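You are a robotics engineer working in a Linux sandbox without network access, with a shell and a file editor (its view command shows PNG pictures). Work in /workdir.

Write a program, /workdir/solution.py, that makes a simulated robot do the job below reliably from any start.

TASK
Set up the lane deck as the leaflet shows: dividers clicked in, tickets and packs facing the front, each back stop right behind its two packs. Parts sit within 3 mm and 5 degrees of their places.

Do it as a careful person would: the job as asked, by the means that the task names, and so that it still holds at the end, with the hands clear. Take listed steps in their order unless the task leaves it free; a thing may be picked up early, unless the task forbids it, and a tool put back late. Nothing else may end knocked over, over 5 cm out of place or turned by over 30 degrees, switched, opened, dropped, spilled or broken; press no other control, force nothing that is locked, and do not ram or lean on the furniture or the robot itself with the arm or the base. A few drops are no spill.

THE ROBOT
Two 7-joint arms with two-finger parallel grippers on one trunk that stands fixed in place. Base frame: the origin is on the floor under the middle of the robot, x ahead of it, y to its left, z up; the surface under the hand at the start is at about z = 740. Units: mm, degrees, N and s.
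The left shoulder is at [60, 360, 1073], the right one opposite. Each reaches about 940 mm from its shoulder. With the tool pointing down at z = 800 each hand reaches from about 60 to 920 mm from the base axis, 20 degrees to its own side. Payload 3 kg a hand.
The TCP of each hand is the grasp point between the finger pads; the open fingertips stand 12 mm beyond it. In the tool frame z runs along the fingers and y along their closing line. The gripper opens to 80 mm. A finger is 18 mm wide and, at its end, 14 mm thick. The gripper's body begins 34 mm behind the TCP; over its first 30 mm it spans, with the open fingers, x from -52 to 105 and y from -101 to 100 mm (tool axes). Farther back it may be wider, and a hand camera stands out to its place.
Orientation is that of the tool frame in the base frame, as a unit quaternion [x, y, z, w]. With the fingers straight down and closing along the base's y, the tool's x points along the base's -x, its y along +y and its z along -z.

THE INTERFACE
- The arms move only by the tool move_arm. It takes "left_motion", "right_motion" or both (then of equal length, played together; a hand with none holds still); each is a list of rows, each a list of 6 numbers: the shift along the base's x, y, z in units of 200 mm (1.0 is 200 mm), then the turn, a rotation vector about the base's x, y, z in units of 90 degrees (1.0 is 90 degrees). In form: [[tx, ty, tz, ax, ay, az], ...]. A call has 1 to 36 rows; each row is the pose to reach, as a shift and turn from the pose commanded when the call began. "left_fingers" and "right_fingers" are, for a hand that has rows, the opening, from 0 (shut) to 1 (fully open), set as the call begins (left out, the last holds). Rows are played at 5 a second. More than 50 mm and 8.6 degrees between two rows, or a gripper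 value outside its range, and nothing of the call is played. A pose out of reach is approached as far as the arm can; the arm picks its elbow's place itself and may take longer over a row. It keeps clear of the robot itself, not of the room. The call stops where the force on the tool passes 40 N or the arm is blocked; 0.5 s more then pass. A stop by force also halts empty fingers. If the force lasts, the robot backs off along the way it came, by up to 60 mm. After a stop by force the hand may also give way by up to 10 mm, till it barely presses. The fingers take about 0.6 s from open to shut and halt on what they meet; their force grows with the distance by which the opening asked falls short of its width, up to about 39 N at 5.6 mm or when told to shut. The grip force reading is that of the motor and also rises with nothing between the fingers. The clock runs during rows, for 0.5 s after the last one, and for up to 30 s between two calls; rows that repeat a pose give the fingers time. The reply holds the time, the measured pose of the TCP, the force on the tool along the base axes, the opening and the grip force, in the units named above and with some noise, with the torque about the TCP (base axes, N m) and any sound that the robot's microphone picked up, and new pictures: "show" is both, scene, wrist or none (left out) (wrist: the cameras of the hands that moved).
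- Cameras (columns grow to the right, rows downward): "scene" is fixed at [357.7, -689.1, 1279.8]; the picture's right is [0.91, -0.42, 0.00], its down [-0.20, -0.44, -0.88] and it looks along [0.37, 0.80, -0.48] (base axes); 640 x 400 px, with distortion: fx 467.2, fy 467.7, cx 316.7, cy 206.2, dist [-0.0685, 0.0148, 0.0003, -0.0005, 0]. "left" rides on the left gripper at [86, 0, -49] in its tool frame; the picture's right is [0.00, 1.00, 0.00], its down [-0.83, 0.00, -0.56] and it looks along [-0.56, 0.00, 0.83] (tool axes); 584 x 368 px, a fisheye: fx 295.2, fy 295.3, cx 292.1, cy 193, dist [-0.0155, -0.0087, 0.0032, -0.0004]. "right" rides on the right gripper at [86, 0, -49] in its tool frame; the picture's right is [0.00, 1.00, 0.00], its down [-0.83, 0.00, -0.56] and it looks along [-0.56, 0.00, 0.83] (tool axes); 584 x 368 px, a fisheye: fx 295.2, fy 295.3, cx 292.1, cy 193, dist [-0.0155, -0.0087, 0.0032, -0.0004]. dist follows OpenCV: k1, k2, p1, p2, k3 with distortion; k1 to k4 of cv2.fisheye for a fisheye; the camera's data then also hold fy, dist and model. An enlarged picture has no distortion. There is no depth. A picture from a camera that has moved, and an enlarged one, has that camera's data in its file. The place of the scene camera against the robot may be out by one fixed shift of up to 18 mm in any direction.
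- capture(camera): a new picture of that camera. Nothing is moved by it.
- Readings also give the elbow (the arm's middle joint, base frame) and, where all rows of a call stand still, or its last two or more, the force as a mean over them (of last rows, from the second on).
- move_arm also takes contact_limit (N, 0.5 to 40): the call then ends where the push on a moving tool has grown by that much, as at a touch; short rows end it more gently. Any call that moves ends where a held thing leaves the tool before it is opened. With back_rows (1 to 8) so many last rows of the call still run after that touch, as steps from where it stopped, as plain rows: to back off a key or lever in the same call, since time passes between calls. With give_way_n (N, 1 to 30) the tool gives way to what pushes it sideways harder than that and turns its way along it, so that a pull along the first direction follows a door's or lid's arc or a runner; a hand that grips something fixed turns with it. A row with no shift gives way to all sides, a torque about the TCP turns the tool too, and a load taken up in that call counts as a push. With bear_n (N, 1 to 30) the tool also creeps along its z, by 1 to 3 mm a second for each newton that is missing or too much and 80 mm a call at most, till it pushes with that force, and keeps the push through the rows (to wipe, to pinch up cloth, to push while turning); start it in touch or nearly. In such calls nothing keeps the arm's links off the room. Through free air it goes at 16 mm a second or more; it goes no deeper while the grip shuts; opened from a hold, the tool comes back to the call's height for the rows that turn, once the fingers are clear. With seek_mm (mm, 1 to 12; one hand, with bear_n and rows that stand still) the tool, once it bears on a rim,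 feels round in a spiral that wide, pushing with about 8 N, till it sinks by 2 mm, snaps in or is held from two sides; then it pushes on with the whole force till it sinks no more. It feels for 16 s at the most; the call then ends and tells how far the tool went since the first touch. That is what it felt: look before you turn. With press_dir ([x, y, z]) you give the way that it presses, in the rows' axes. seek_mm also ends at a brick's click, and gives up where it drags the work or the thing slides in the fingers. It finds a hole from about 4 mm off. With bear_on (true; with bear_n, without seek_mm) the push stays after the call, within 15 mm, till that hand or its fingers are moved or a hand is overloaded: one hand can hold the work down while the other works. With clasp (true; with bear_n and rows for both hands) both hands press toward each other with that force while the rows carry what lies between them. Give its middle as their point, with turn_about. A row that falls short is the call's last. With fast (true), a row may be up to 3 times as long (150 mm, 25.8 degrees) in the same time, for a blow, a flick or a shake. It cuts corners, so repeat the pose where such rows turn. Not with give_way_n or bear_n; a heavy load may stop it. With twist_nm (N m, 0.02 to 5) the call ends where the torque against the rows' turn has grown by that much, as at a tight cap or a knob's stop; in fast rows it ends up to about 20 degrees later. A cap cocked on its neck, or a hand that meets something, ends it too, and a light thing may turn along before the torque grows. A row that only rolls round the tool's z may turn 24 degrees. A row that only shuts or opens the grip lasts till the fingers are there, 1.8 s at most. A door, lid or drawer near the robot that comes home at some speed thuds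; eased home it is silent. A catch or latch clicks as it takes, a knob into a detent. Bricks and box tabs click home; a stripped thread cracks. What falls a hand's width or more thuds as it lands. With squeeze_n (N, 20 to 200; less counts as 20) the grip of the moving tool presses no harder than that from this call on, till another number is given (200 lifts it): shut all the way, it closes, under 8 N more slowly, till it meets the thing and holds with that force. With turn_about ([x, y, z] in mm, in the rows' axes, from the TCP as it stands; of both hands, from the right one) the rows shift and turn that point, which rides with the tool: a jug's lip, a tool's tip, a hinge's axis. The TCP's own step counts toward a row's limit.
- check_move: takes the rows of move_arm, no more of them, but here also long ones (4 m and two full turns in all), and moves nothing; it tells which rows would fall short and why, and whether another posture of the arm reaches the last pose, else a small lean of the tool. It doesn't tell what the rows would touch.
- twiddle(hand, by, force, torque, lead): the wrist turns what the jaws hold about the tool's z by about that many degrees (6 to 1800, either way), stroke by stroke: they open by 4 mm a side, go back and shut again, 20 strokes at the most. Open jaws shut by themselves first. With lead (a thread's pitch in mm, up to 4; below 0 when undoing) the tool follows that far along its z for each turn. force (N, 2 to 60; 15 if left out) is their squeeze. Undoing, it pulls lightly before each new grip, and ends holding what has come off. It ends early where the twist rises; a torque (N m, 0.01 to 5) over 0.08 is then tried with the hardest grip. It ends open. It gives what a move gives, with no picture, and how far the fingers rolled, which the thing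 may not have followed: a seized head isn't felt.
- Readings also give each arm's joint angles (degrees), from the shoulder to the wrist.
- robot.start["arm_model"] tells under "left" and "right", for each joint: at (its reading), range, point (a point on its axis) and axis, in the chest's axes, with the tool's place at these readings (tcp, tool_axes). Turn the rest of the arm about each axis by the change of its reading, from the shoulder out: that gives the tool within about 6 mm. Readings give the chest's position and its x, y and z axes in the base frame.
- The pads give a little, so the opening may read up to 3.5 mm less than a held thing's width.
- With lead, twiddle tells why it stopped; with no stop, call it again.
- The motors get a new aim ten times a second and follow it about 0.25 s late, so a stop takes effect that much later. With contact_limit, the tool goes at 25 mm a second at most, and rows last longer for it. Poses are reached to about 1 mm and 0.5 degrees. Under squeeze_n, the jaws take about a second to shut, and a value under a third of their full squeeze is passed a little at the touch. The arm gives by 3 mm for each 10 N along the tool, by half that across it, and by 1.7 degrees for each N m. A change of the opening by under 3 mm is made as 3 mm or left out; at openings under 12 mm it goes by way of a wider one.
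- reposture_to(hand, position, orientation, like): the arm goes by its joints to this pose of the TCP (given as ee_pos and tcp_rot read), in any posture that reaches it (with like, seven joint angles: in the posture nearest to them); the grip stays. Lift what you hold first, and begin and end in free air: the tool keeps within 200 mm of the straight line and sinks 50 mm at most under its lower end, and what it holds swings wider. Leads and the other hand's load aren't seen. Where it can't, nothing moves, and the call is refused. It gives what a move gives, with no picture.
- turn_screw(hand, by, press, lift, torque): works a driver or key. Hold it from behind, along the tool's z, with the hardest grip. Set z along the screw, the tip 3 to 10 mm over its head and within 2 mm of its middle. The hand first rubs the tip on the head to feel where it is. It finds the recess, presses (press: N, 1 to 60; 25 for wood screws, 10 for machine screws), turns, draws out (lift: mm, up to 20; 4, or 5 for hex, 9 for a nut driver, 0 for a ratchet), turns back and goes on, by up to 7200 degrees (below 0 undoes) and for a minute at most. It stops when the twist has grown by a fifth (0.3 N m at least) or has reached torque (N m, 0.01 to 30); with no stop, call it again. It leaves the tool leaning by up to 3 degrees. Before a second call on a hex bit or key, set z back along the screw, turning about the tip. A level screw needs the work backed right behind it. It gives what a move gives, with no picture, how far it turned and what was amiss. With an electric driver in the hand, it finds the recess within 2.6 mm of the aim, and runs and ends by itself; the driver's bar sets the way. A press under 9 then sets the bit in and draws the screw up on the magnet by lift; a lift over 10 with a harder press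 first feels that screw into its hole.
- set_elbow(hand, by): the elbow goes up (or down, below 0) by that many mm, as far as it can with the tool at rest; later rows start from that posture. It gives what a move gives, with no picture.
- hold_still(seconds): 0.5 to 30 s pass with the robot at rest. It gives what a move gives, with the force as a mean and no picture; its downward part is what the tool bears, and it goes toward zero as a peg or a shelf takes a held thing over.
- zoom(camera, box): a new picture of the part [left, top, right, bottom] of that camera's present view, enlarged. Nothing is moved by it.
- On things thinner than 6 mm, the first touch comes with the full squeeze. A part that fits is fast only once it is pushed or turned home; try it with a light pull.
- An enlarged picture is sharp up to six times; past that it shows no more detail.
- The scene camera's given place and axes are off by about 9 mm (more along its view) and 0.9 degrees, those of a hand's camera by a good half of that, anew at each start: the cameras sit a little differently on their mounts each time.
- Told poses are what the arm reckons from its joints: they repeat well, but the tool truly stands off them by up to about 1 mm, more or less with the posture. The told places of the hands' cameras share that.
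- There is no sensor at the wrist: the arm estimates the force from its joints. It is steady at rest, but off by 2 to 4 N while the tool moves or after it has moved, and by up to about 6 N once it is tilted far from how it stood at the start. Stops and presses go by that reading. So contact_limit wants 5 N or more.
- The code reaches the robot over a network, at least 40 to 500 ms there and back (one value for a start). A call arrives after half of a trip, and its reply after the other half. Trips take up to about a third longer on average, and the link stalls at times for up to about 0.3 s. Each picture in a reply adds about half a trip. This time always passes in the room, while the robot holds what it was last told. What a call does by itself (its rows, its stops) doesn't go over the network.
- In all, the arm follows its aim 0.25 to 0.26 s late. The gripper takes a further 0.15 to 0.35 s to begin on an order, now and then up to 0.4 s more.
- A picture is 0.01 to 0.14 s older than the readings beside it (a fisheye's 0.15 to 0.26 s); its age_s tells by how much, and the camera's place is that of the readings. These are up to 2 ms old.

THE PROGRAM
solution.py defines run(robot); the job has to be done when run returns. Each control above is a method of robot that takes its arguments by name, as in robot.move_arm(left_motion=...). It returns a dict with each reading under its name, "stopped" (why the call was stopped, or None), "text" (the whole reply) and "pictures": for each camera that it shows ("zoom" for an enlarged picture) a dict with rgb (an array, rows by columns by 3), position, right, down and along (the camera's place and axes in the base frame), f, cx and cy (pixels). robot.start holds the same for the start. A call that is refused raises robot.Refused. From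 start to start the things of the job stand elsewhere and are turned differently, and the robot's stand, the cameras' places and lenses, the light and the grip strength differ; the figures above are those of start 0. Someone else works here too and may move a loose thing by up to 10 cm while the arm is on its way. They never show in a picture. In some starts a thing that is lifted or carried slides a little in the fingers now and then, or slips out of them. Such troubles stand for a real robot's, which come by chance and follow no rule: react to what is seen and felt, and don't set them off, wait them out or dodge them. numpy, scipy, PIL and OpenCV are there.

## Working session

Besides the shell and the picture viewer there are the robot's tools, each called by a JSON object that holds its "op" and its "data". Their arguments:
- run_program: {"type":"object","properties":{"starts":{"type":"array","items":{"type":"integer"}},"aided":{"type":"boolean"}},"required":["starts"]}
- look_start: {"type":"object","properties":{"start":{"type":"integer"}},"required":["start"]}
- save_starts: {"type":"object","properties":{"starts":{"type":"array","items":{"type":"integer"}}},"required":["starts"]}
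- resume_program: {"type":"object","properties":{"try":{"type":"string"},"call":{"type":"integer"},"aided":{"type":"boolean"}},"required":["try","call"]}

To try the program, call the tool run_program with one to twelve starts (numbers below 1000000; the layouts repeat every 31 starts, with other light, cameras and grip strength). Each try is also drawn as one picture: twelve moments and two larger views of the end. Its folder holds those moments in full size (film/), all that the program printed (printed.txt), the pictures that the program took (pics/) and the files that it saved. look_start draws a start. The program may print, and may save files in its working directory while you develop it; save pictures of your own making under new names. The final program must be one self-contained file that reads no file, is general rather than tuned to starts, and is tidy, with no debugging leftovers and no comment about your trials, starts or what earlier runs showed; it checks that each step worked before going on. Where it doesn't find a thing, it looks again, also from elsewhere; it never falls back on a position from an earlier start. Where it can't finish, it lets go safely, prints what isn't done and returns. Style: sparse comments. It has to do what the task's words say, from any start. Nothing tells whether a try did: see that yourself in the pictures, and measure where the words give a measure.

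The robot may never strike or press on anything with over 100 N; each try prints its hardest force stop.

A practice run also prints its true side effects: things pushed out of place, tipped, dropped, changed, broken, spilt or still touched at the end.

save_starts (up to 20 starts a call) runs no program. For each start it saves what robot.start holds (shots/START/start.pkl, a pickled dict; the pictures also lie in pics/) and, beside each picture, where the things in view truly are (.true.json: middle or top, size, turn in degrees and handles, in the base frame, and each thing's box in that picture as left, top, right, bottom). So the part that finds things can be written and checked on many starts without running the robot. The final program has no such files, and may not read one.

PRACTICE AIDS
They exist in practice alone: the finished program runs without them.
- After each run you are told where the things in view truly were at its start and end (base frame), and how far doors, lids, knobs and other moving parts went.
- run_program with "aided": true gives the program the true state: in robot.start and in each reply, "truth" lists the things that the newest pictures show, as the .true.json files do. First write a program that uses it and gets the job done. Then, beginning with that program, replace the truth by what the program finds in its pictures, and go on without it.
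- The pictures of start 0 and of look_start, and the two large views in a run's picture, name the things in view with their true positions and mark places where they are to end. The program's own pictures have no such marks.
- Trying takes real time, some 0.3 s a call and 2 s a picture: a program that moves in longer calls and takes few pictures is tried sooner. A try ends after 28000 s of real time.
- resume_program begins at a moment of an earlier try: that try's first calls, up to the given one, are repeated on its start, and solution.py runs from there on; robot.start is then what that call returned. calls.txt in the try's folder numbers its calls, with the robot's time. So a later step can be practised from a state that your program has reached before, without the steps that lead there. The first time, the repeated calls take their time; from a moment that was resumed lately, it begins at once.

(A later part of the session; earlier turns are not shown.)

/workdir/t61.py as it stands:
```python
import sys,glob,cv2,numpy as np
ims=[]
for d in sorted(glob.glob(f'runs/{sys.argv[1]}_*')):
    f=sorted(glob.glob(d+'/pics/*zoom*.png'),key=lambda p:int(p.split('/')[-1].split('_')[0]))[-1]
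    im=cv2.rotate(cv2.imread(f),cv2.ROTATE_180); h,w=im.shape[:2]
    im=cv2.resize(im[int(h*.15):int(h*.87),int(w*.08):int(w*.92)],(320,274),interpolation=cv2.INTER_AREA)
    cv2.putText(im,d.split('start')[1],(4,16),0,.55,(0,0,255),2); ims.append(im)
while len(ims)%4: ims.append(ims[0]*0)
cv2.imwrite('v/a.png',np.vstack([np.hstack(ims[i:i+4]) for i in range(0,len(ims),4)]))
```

View /workdir/v/a.png

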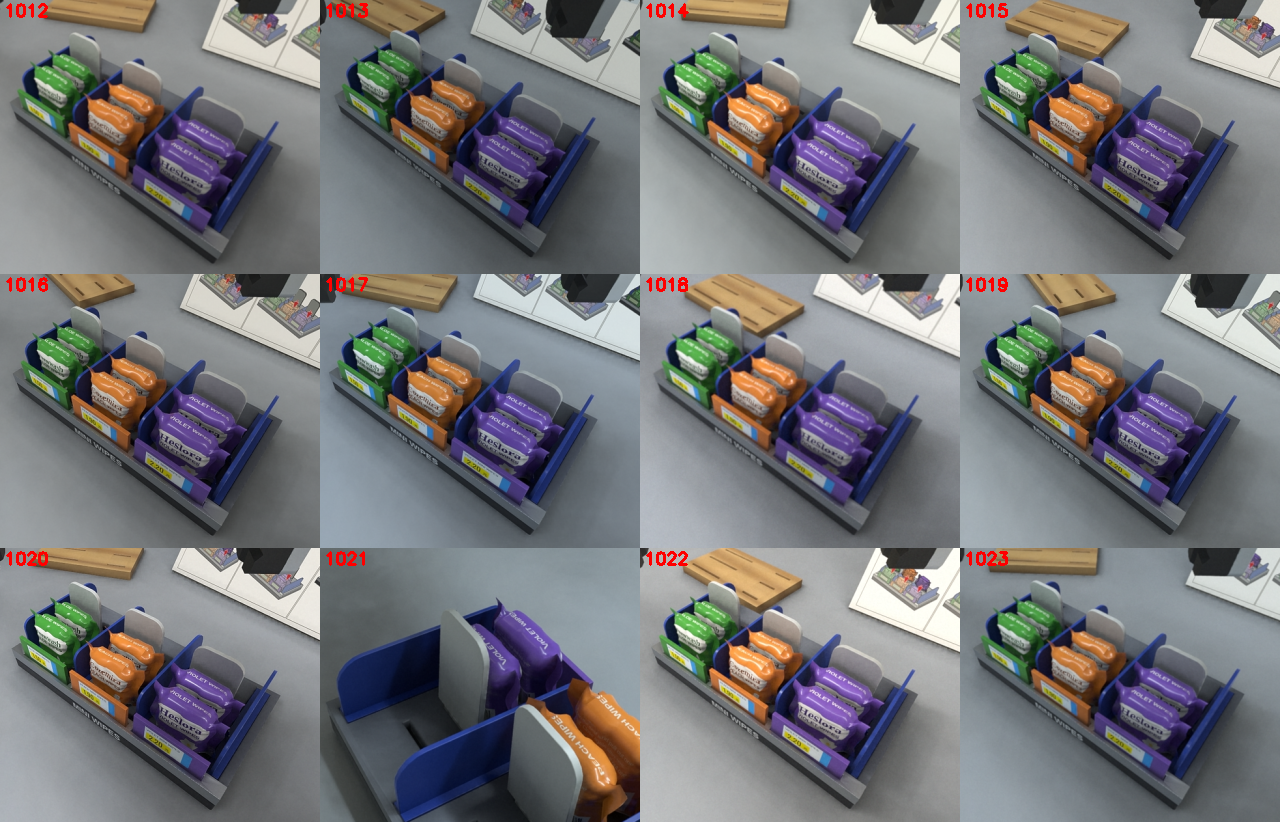

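{"op": "run_program", "data": {"starts": [1024,1025,1026,1027,1028,1029,1030]}}

```text
start 1024: the program ran to its end; ended at 1249 s after 497 calls; force stops 0; side effects: none; picture: runs/038_start1024/film.png
truly, at the start (base frame, mm): aloe price fence middle [778.0, 299.0, 766.0], turned -59.0 degrees; back stop middle [800.0, 184.0, 788.0], turned -59.0 degrees; aloe mini wipes pack middle [539.0, -185.0, 768.0], turned -138.0 degrees; aloe mini wipes pack middle [730.0, -335.0, 768.0], turned -60.0 degrees; peach price fence middle [812.0, 320.0, 766.0], turned -59.0 degrees; back stop middle [834.0, 205.0, 788.0], turned -59.0 degrees; peach mini wipes pack middle [693.0, -184.0, 768.0], turned -99.0 degrees; peach mini wipes pack middle [503.0, -335.0, 768.0], turned -59.0 degrees; violet price fence middle [744.0, 279.0, 766.0], turned -59.0 degrees; back stop middle [869.0, 225.0, 788.0], turned -59.0 degrees; violet mini wipes pack middle [747.0, -177.0, 768.0], turned 91.0 degrees; violet mini wipes pack middle [618.0, -324.0, 768.0], turned -91.0 degrees; lane divider middle [610.0, 208.0, 766.0], turned -74.0 degrees; lane divider middle [618.0, 270.0, 766.0], turned -88.0 degrees; lane divider middle [581.0, 312.0, 766.0], turned -91.0 degrees; lane divider middle [612.0, 370.0, 766.0], turned -93.0 degrees
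truly, at the end (base frame, mm): aloe price fence middle [556.0, 90.0, 778.0], turned -90.0 degrees; back stop middle [623.0, 90.0, 800.0], turned -90.0 degrees; aloe mini wipes pack middle [579.0, 90.0, 796.0], turned -89.0 degrees; aloe mini wipes pack middle [606.0, 90.0, 796.0], turned -90.0 degrees; peach price fence middle [556.0, 10.0, 778.0], turned -90.0 degrees; back stop middle [624.0, 11.0, 800.0], turned -90.0 degrees; peach mini wipes pack middle [608.0, 10.0, 796.0], turned -90.0 degrees; peach mini wipes pack middle [578.0, 11.0, 796.0], turned -90.0 degrees; violet price fence middle [556.0, -70.0, 778.0], turned -90.0 degrees; back stop middle [623.0, -70.0, 800.0], turned -90.0 degrees; violet mini wipes pack middle [607.0, -69.0, 796.0], turned -91.0 degrees; violet mini wipes pack middle [578.0, -70.0, 796.0], turned -90.0 degrees; lane divider middle [624.0, -30.0, 784.0], turned -90.0 degrees; lane divider middle [624.0, 130.0, 784.0], turned -90.0 degrees; lane divider middle [624.0, 50.0, 784.0], turned -90.0 degrees; lane divider middle [624.0, -110.0, 784.0], turned -90.0 degrees
The lane deck is set up.

start 1025: the program ran to its end; ended at 1164 s after 532 calls; force stops 0; side effects: none; picture: runs/038_start1025/film.png
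truly, at the start (base frame, mm): aloe price fence middle [828.0, 319.0, 766.0], turned -113.0 degrees; back stop middle [749.0, 233.0, 788.0], turned -113.0 degrees; aloe mini wipes pack middle [609.0, -213.0, 768.0], turned -75.0 degrees; aloe mini wipes pack middle [732.0, -314.0, 768.0], turned -65.0 degrees; peach price fence middle [865.0, 304.0, 766.0], turned -113.0 degrees; back stop middle [786.0, 218.0, 788.0], turned -113.0 degrees; peach mini wipes pack middle [521.0, -182.0, 768.0], turned -110.0 degrees; peach mini wipes pack middle [576.0, -361.0, 768.0], turned -61.0 degrees; violet price fence middle [791.0, 334.0, 766.0], turned -113.0 degrees; back stop middle [823.0, 202.0, 788.0], turned -113.0 degrees; violet mini wipes pack middle [799.0, -149.0, 768.0], turned -103.0 degrees; violet mini wipes pack middle [634.0, -322.0, 768.0], turned -92.0 degrees; lane divider middle [578.0, 185.0, 766.0], turned -87.0 degrees; lane divider middle [642.0, 238.0, 766.0], turned -76.0 degrees; lane divider middle [562.0, 309.0, 745.0], turned 83.0 degrees; lane divider middle [576.0, 376.0, 766.0], turned -69.0 degrees
truly, at the end (base frame, mm): aloe price fence middle [556.0, 90.0, 778.0], turned -90.0 degrees; back stop middle [624.0, 90.0, 800.0], turned -90.0 degrees; aloe mini wipes pack middle [578.0, 88.0, 796.0], turned -90.0 degrees; aloe mini wipes pack middle [606.0, 90.0, 796.0], turned -90.0 degrees; peach price fence middle [556.0, 10.0, 778.0], turned -90.0 degrees; back stop middle [623.0, 10.0, 800.0], turned -90.0 degrees; peach mini wipes pack middle [578.0, 10.0, 796.0], turned -90.0 degrees; peach mini wipes pack middle [606.0, 9.0, 796.0], turned -90.0 degrees; violet price fence middle [556.0, -70.0, 778.0], turned -90.0 degrees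; back stop middle [624.0, -70.0, 800.0], turned -90.0 degrees; violet mini wipes pack middle [607.0, -71.0, 796.0], turned -90.0 degrees; violet mini wipes pack middle [578.0, -70.0, 796.0], turned -90.0 degrees; lane divider middle [624.0, 130.0, 784.0], turned -90.0 degrees; lane divider middle [624.0, -30.0, 784.0], turned -90.0 degrees; lane divider middle [624.0, 50.0, 784.0], turned -90.0 degrees; lane divider middle [624.0, -110.0, 784.0], turned -90.0 degrees
The lane deck is set up.

start 1026: the program ran to its end; ended at 1145 s after 530 calls; force stops 0; side effects: none; picture: runs/038_start1026/film.png
truly, at the start (base frame, mm): aloe price fence middle [769.0, 158.0, 766.0], turned -89.0 degrees; back stop middle [730.0, 48.0, 788.0], turned -89.0 degrees; aloe mini wipes pack middle [462.0, -309.0, 768.0], turned 141.0 degrees; aloe mini wipes pack middle [727.0, -451.0, 768.0], turned -96.0 degrees; peach price fence middle [809.0, 159.0, 766.0], turned -89.0 degrees; back stop middle [770.0, 48.0, 788.0], turned -89.0 degrees; peach mini wipes pack middle [656.0, -289.0, 768.0], turned -97.0 degrees; peach mini wipes pack middle [486.0, -441.0, 768.0], turned -109.0 degrees; violet price fence middle [729.0, 158.0, 766.0], turned -89.0 degrees; back stop middle [810.0, 49.0, 788.0], turned -89.0 degrees; violet mini wipes pack middle [730.0, -334.0, 768.0], turned -84.0 degrees; violet mini wipes pack middle [652.0, -464.0, 768.0], turned -62.0 degrees; lane divider middle [544.0, 95.0, 766.0], turned -74.0 degrees; lane divider middle [494.0, 152.0, 766.0], turned -94.0 degrees; lane divider middle [620.0, 201.0, 766.0], turned -82.0 degrees; lane divider middle [700.0, 287.0, 766.0], turned -64.0 degrees
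truly, at the end (base frame, mm): aloe price fence middle [556.0, -10.0, 778.0], turned -90.0 degrees; back stop middle [624.0, -10.0, 800.0], turned -90.0 degrees; aloe mini wipes pack middle [578.0, -10.0, 796.0], turned -90.0 degrees; aloe mini wipes pack middle [607.0, -11.0, 796.0], turned -90.0 degrees; peach price fence middle [556.0, -90.0, 778.0], turned -90.0 degrees; back stop middle [623.0, -90.0, 800.0], turned -90.0 degrees; peach mini wipes pack middle [578.0, -90.0, 796.0], turned -90.0 degrees; peach mini wipes pack middle [607.0, -90.0, 796.0], turned -90.0 degrees; violet price fence middle [556.0, -170.0, 778.0], turned -90.0 degrees; back stop middle [624.0, -170.0, 800.0], turned -90.0 degrees; violet mini wipes pack middle [607.0, -170.0, 796.0], turned -90.0 degrees; violet mini wipes pack middle [579.0, -170.0, 796.0], turned -90.0 degrees; lane divider middle [624.0, -210.0, 784.0], turned -90.0 degrees; lane divider middle [624.0, -50.0, 784.0], turned -90.0 degrees; lane divider middle [624.0, -130.0, 784.0], turned -90.0 degrees; lane divider middle [624.0, 30.0, 784.0], turned -90.0 degrees
The lane deck is set up.

start 1027: the program ran to its end; ended at 1391 s after 600 calls; force stops 0; side effects: none; picture: runs/038_start1027/film.png
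truly, at the start (base frame, mm): aloe price fence middle [832.0, 336.0, 766.0], turned -107.0 degrees; back stop middle [763.0, 242.0, 788.0], turned -107.0 degrees; aloe mini wipes pack middle [454.0, -187.0, 768.0], turned -100.0 degrees; aloe mini wipes pack middle [749.0, -365.0, 768.0], turned -107.0 degrees; peach price fence middle [871.0, 325.0, 766.0], turned -107.0 degrees; back stop middle [801.0, 231.0, 788.0], turned -107.0 degrees; peach mini wipes pack middle [658.0, -195.0, 768.0], turned -99.0 degrees; peach mini wipes pack middle [572.0, -337.0, 768.0], turned -37.0 degrees; violet price fence middle [794.0, 347.0, 766.0], turned -107.0 degrees; back stop middle [839.0, 219.0, 788.0], turned -107.0 degrees; violet mini wipes pack middle [729.0, -187.0, 768.0], turned 66.0 degrees; violet mini wipes pack middle [583.0, -235.0, 768.0], turned -129.0 degrees; lane divider middle [557.0, 199.0, 766.0], turned -112.0 degrees; lane divider middle [585.0, 270.0, 766.0], turned -88.0 degrees; lane divider middle [526.0, 311.0, 766.0], turned -92.0 degrees; lane divider middle [647.0, 400.0, 766.0], turned -119.0 degrees
truly, at the end (base frame, mm): aloe price fence middle [556.0, 90.0, 778.0], turned -90.0 degrees; back stop middle [623.0, 90.0, 800.0], turned -90.0 degrees; aloe mini wipes pack middle [606.0, 90.0, 796.0], turned -90.0 degrees; aloe mini wipes pack middle [578.0, 89.0, 796.0], turned -90.0 degrees; peach price fence middle [556.0, 10.0, 778.0], turned -90.0 degrees; back stop middle [624.0, 10.0, 800.0], turned -89.0 degrees; peach mini wipes pack middle [607.0, 10.0, 796.0], turned -90.0 degrees; peach mini wipes pack middle [578.0, 11.0, 796.0], turned -90.0 degrees; violet price fence middle [556.0, -69.0, 778.0], turned -90.0 degrees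; back stop middle [624.0, -70.0, 800.0], turned -89.0 degrees; violet mini wipes pack middle [606.0, -70.0, 796.0], turned -89.0 degrees; violet mini wipes pack middle [578.0, -71.0, 796.0], turned -90.0 degrees; lane divider middle [624.0, -110.0, 784.0], turned -90.0 degrees; lane divider middle [624.0, 50.0, 784.0], turned -90.0 degrees; lane divider middle [624.0, 130.0, 784.0], turned -90.0 degrees; lane divider middle [624.0, -30.0, 784.0], turned -90.0 degrees
the divider slipped out of the left hand
the divider slipped out of the left hand
The lane deck is set up.

start 1028: the program ran to its end; ended at 1172 s after 493 calls; force stops 0; side effects: none; picture: runs/038_start1028/film.png
truly, at the start (base frame, mm): aloe price fence middle [779.0, 253.0, 766.0], turned -82.0 degrees; back stop middle [754.0, 139.0, 788.0], turned -82.0 degrees; aloe mini wipes pack middle [545.0, -333.0, 768.0], turned -57.0 degrees; aloe mini wipes pack middle [655.0, -320.0, 768.0], turned -96.0 degrees; peach price fence middle [818.0, 258.0, 766.0], turned -82.0 degrees; back stop middle [793.0, 144.0, 788.0], turned -82.0 degrees; peach mini wipes pack middle [740.0, -220.0, 768.0], turned -117.0 degrees; peach mini wipes pack middle [521.0, -441.0, 768.0], turned -59.0 degrees; violet price fence middle [739.0, 248.0, 766.0], turned -82.0 degrees; back stop middle [833.0, 149.0, 788.0], turned -82.0 degrees; violet mini wipes pack middle [719.0, -330.0, 768.0], turned -70.0 degrees; violet mini wipes pack middle [692.0, -429.0, 768.0], turned -66.0 degrees; lane divider middle [551.0, 91.0, 766.0], turned -72.0 degrees; lane divider middle [604.0, 158.0, 766.0], turned -96.0 degrees; lane divider middle [588.0, 207.0, 766.0], turned -89.0 degrees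; lane divider middle [558.0, 278.0, 766.0], turned -68.0 degrees
truly, at the end (base frame, mm): aloe price fence middle [556.0, -10.0, 778.0], turned -90.0 degrees; back stop middle [624.0, -10.0, 800.0], turned -90.0 degrees; aloe mini wipes pack middle [578.0, -11.0, 796.0], turned -90.0 degrees; aloe mini wipes pack middle [606.0, -10.0, 796.0], turned -90.0 degrees; peach price fence middle [556.0, -90.0, 778.0], turned -90.0 degrees; back stop middle [624.0, -90.0, 800.0], turned -90.0 degrees; peach mini wipes pack middle [606.0, -90.0, 796.0], turned -90.0 degrees; peach mini wipes pack middle [577.0, -90.0, 796.0], turned -90.0 degrees; violet price fence middle [555.0, -169.0, 778.0], turned -90.0 degrees; back stop middle [623.0, -169.0, 800.0], turned -90.0 degrees; violet mini wipes pack middle [606.0, -170.0, 796.0], turned -90.0 degrees; violet mini wipes pack middle [579.0, -170.0, 796.0], turned -90.0 degrees; lane divider middle [624.0, -210.0, 784.0], turned -90.0 degrees; lane divider middle [624.0, -130.0, 784.0], turned -90.0 degrees; lane divider middle [624.0, -50.0, 784.0], turned -90.0 degrees; lane divider middle [624.0, 30.0, 784.0], turned -90.0 degrees
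The lane deck is set up.

start 1029: the program ran to its end; ended at 1323 s after 605 calls; force stops 0; side effects: none; picture: runs/038_start1029/film.png
truly, at the start (base frame, mm): aloe price fence middle [854.0, 308.0, 766.0], turned -78.0 degrees; back stop middle [838.0, 192.0, 788.0], turned -78.0 degrees; aloe mini wipes pack middle [488.0, -115.0, 768.0], turned -112.0 degrees; aloe mini wipes pack middle [712.0, -325.0, 768.0], turned -95.0 degrees; peach price fence middle [893.0, 316.0, 766.0], turned -78.0 degrees; back stop middle [877.0, 200.0, 788.0], turned -78.0 degrees; peach mini wipes pack middle [688.0, -223.0, 768.0], turned -96.0 degrees; peach mini wipes pack middle [492.0, -216.0, 768.0], turned 66.0 degrees; violet price fence middle [815.0, 300.0, 766.0], turned -78.0 degrees; back stop middle [916.0, 208.0, 788.0], turned -78.0 degrees; violet mini wipes pack middle [597.0, -205.0, 768.0], turned -112.0 degrees; violet mini wipes pack middle [615.0, -339.0, 768.0], turned -57.0 degrees; lane divider middle [661.0, 196.0, 766.0], turned -108.0 degrees; lane divider middle [600.0, 255.0, 766.0], turned -94.0 degrees; lane divider middle [547.0, 309.0, 766.0], turned -91.0 degrees; lane divider middle [599.0, 389.0, 766.0], turned -100.0 degrees
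truly, at the end (base frame, mm): aloe price fence middle [555.0, 90.0, 778.0], turned -90.0 degrees; back stop middle [626.0, 90.0, 800.0], turned -90.0 degrees; aloe mini wipes pack middle [607.0, 92.0, 796.0], turned -90.0 degrees; aloe mini wipes pack middle [578.0, 91.0, 796.0], turned -90.0 degrees; peach price fence middle [556.0, 10.0, 778.0], turned -90.0 degrees; back stop middle [625.0, 10.0, 800.0], turned -90.0 degrees; peach mini wipes pack middle [577.0, 10.0, 796.0], turned -90.0 degrees; peach mini wipes pack middle [607.0, 10.0, 796.0], turned -90.0 degrees; violet price fence middle [556.0, -70.0, 778.0], turned -90.0 degrees; back stop middle [624.0, -70.0, 800.0], turned -90.0 degrees; violet mini wipes pack middle [579.0, -71.0, 796.0], turned -90.0 degrees; violet mini wipes pack middle [607.0, -71.0, 796.0], turned -90.0 degrees; lane divider middle [624.0, -30.0, 784.0], turned -90.0 degrees; lane divider middle [624.0, 130.0, 784.0], turned -90.0 degrees; lane divider middle [624.0, 50.0, 784.0], turned -90.0 degrees; lane divider middle [624.0, -110.0, 784.0], turned -90.0 degrees
the green pack slipped out of the right hand
The lane deck is set up.

start 1030: the program ran to its end; ended at 1533 s after 614 calls; force stops 0; side effects: none; picture: runs/038_start1030/film.png
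truly, at the start (base frame, mm): aloe price fence middle [816.0, 458.0, 766.0], turned -91.0 degrees; back stop middle [773.0, 349.0, 788.0], turned -91.0 degrees; aloe mini wipes pack middle [640.0, -83.0, 768.0], turned -74.0 degrees; aloe mini wipes pack middle [788.0, -103.0, 768.0], turned -87.0 degrees; peach price fence middle [856.0, 457.0, 766.0], turned -91.0 degrees; back stop middle [813.0, 348.0, 788.0], turned -91.0 degrees; peach mini wipes pack middle [758.0, -13.0, 768.0], turned -99.0 degrees; peach mini wipes pack middle [484.0, -174.0, 768.0], turned -124.0 degrees; violet price fence middle [776.0, 459.0, 766.0], turned -91.0 degrees; back stop middle [853.0, 347.0, 788.0], turned -91.0 degrees; violet mini wipes pack middle [698.0, -95.0, 768.0], turned -85.0 degrees; violet mini wipes pack middle [665.0, -238.0, 768.0], turned -105.0 degrees; lane divider middle [609.0, 307.0, 766.0], turned -103.0 degrees; lane divider middle [573.0, 363.0, 766.0], turned -92.0 degrees; lane divider middle [632.0, 411.0, 766.0], turned -91.0 degrees; lane divider middle [677.0, 471.0, 766.0], turned -120.0 degrees
truly, at the end (base frame, mm): aloe price fence middle [556.0, 190.0, 778.0], turned -90.0 degrees; back stop middle [623.0, 190.0, 800.0], turned -90.0 degrees; aloe mini wipes pack middle [607.0, 190.0, 796.0], turned -90.0 degrees; aloe mini wipes pack middle [578.0, 190.0, 796.0], turned -89.0 degrees; peach price fence middle [556.0, 110.0, 778.0], turned -90.0 degrees; back stop middle [624.0, 111.0, 800.0], turned -91.0 degrees; peach mini wipes pack middle [578.0, 110.0, 796.0], turned -90.0 degrees; peach mini wipes pack middle [606.0, 110.0, 796.0], turned -90.0 degrees; violet price fence middle [556.0, 30.0, 778.0], turned -90.0 degrees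; back stop middle [623.0, 30.0, 800.0], turned -90.0 degrees; violet mini wipes pack middle [606.0, 30.0, 796.0], turned -90.0 degrees; violet mini wipes pack middle [578.0, 29.0, 796.0], turned -90.0 degrees; lane divider middle [624.0, 150.0, 784.0], turned -90.0 degrees; lane divider middle [624.0, 230.0, 784.0], turned -90.0 degrees; lane divider middle [624.0, -10.0, 784.0], turned -90.0 degrees; lane divider middle [624.0, 70.0, 784.0], turned -90.0 degrees
the divider slipped out of the left hand
the divider is not where it was
the back stop slipped out of the left hand
The lane deck is set up.
```

```bash
cd /workdir && cmp solution.py runs/038_start1030/solution.py && echo same; wc -l solution.py; python3 -m py_compile solution.py && echo ok; python3 t61.py 038; ls -la v/a.png
```

```text
same
2223 solution.py
ok
-rw-r--r-- 1 agent agent 976035 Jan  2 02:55 v/a.png
```

View /workdir/v/a.png

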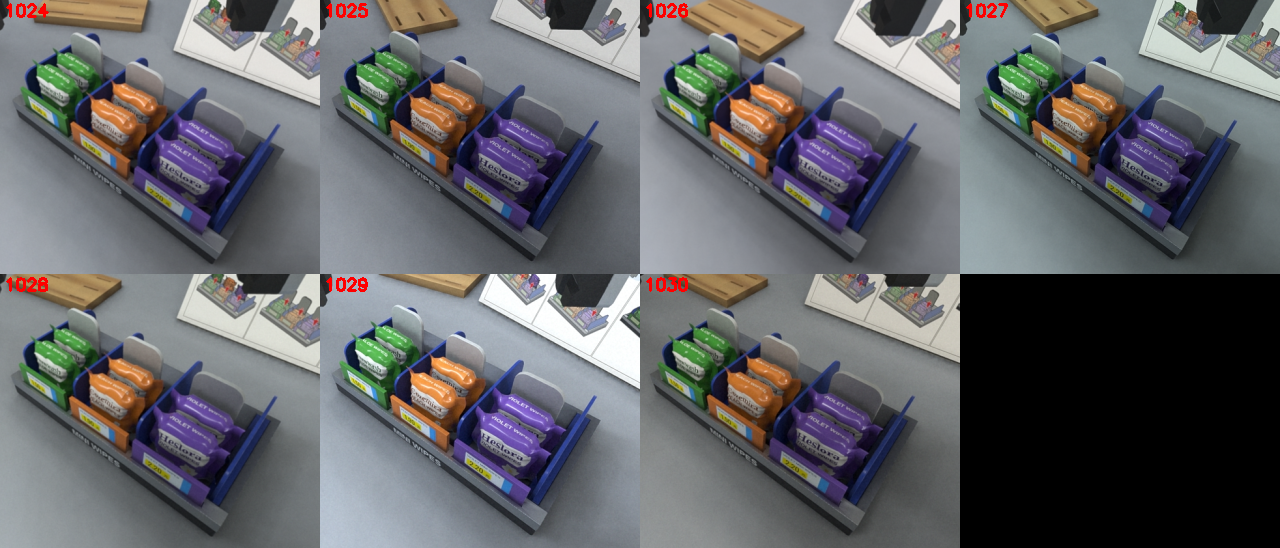

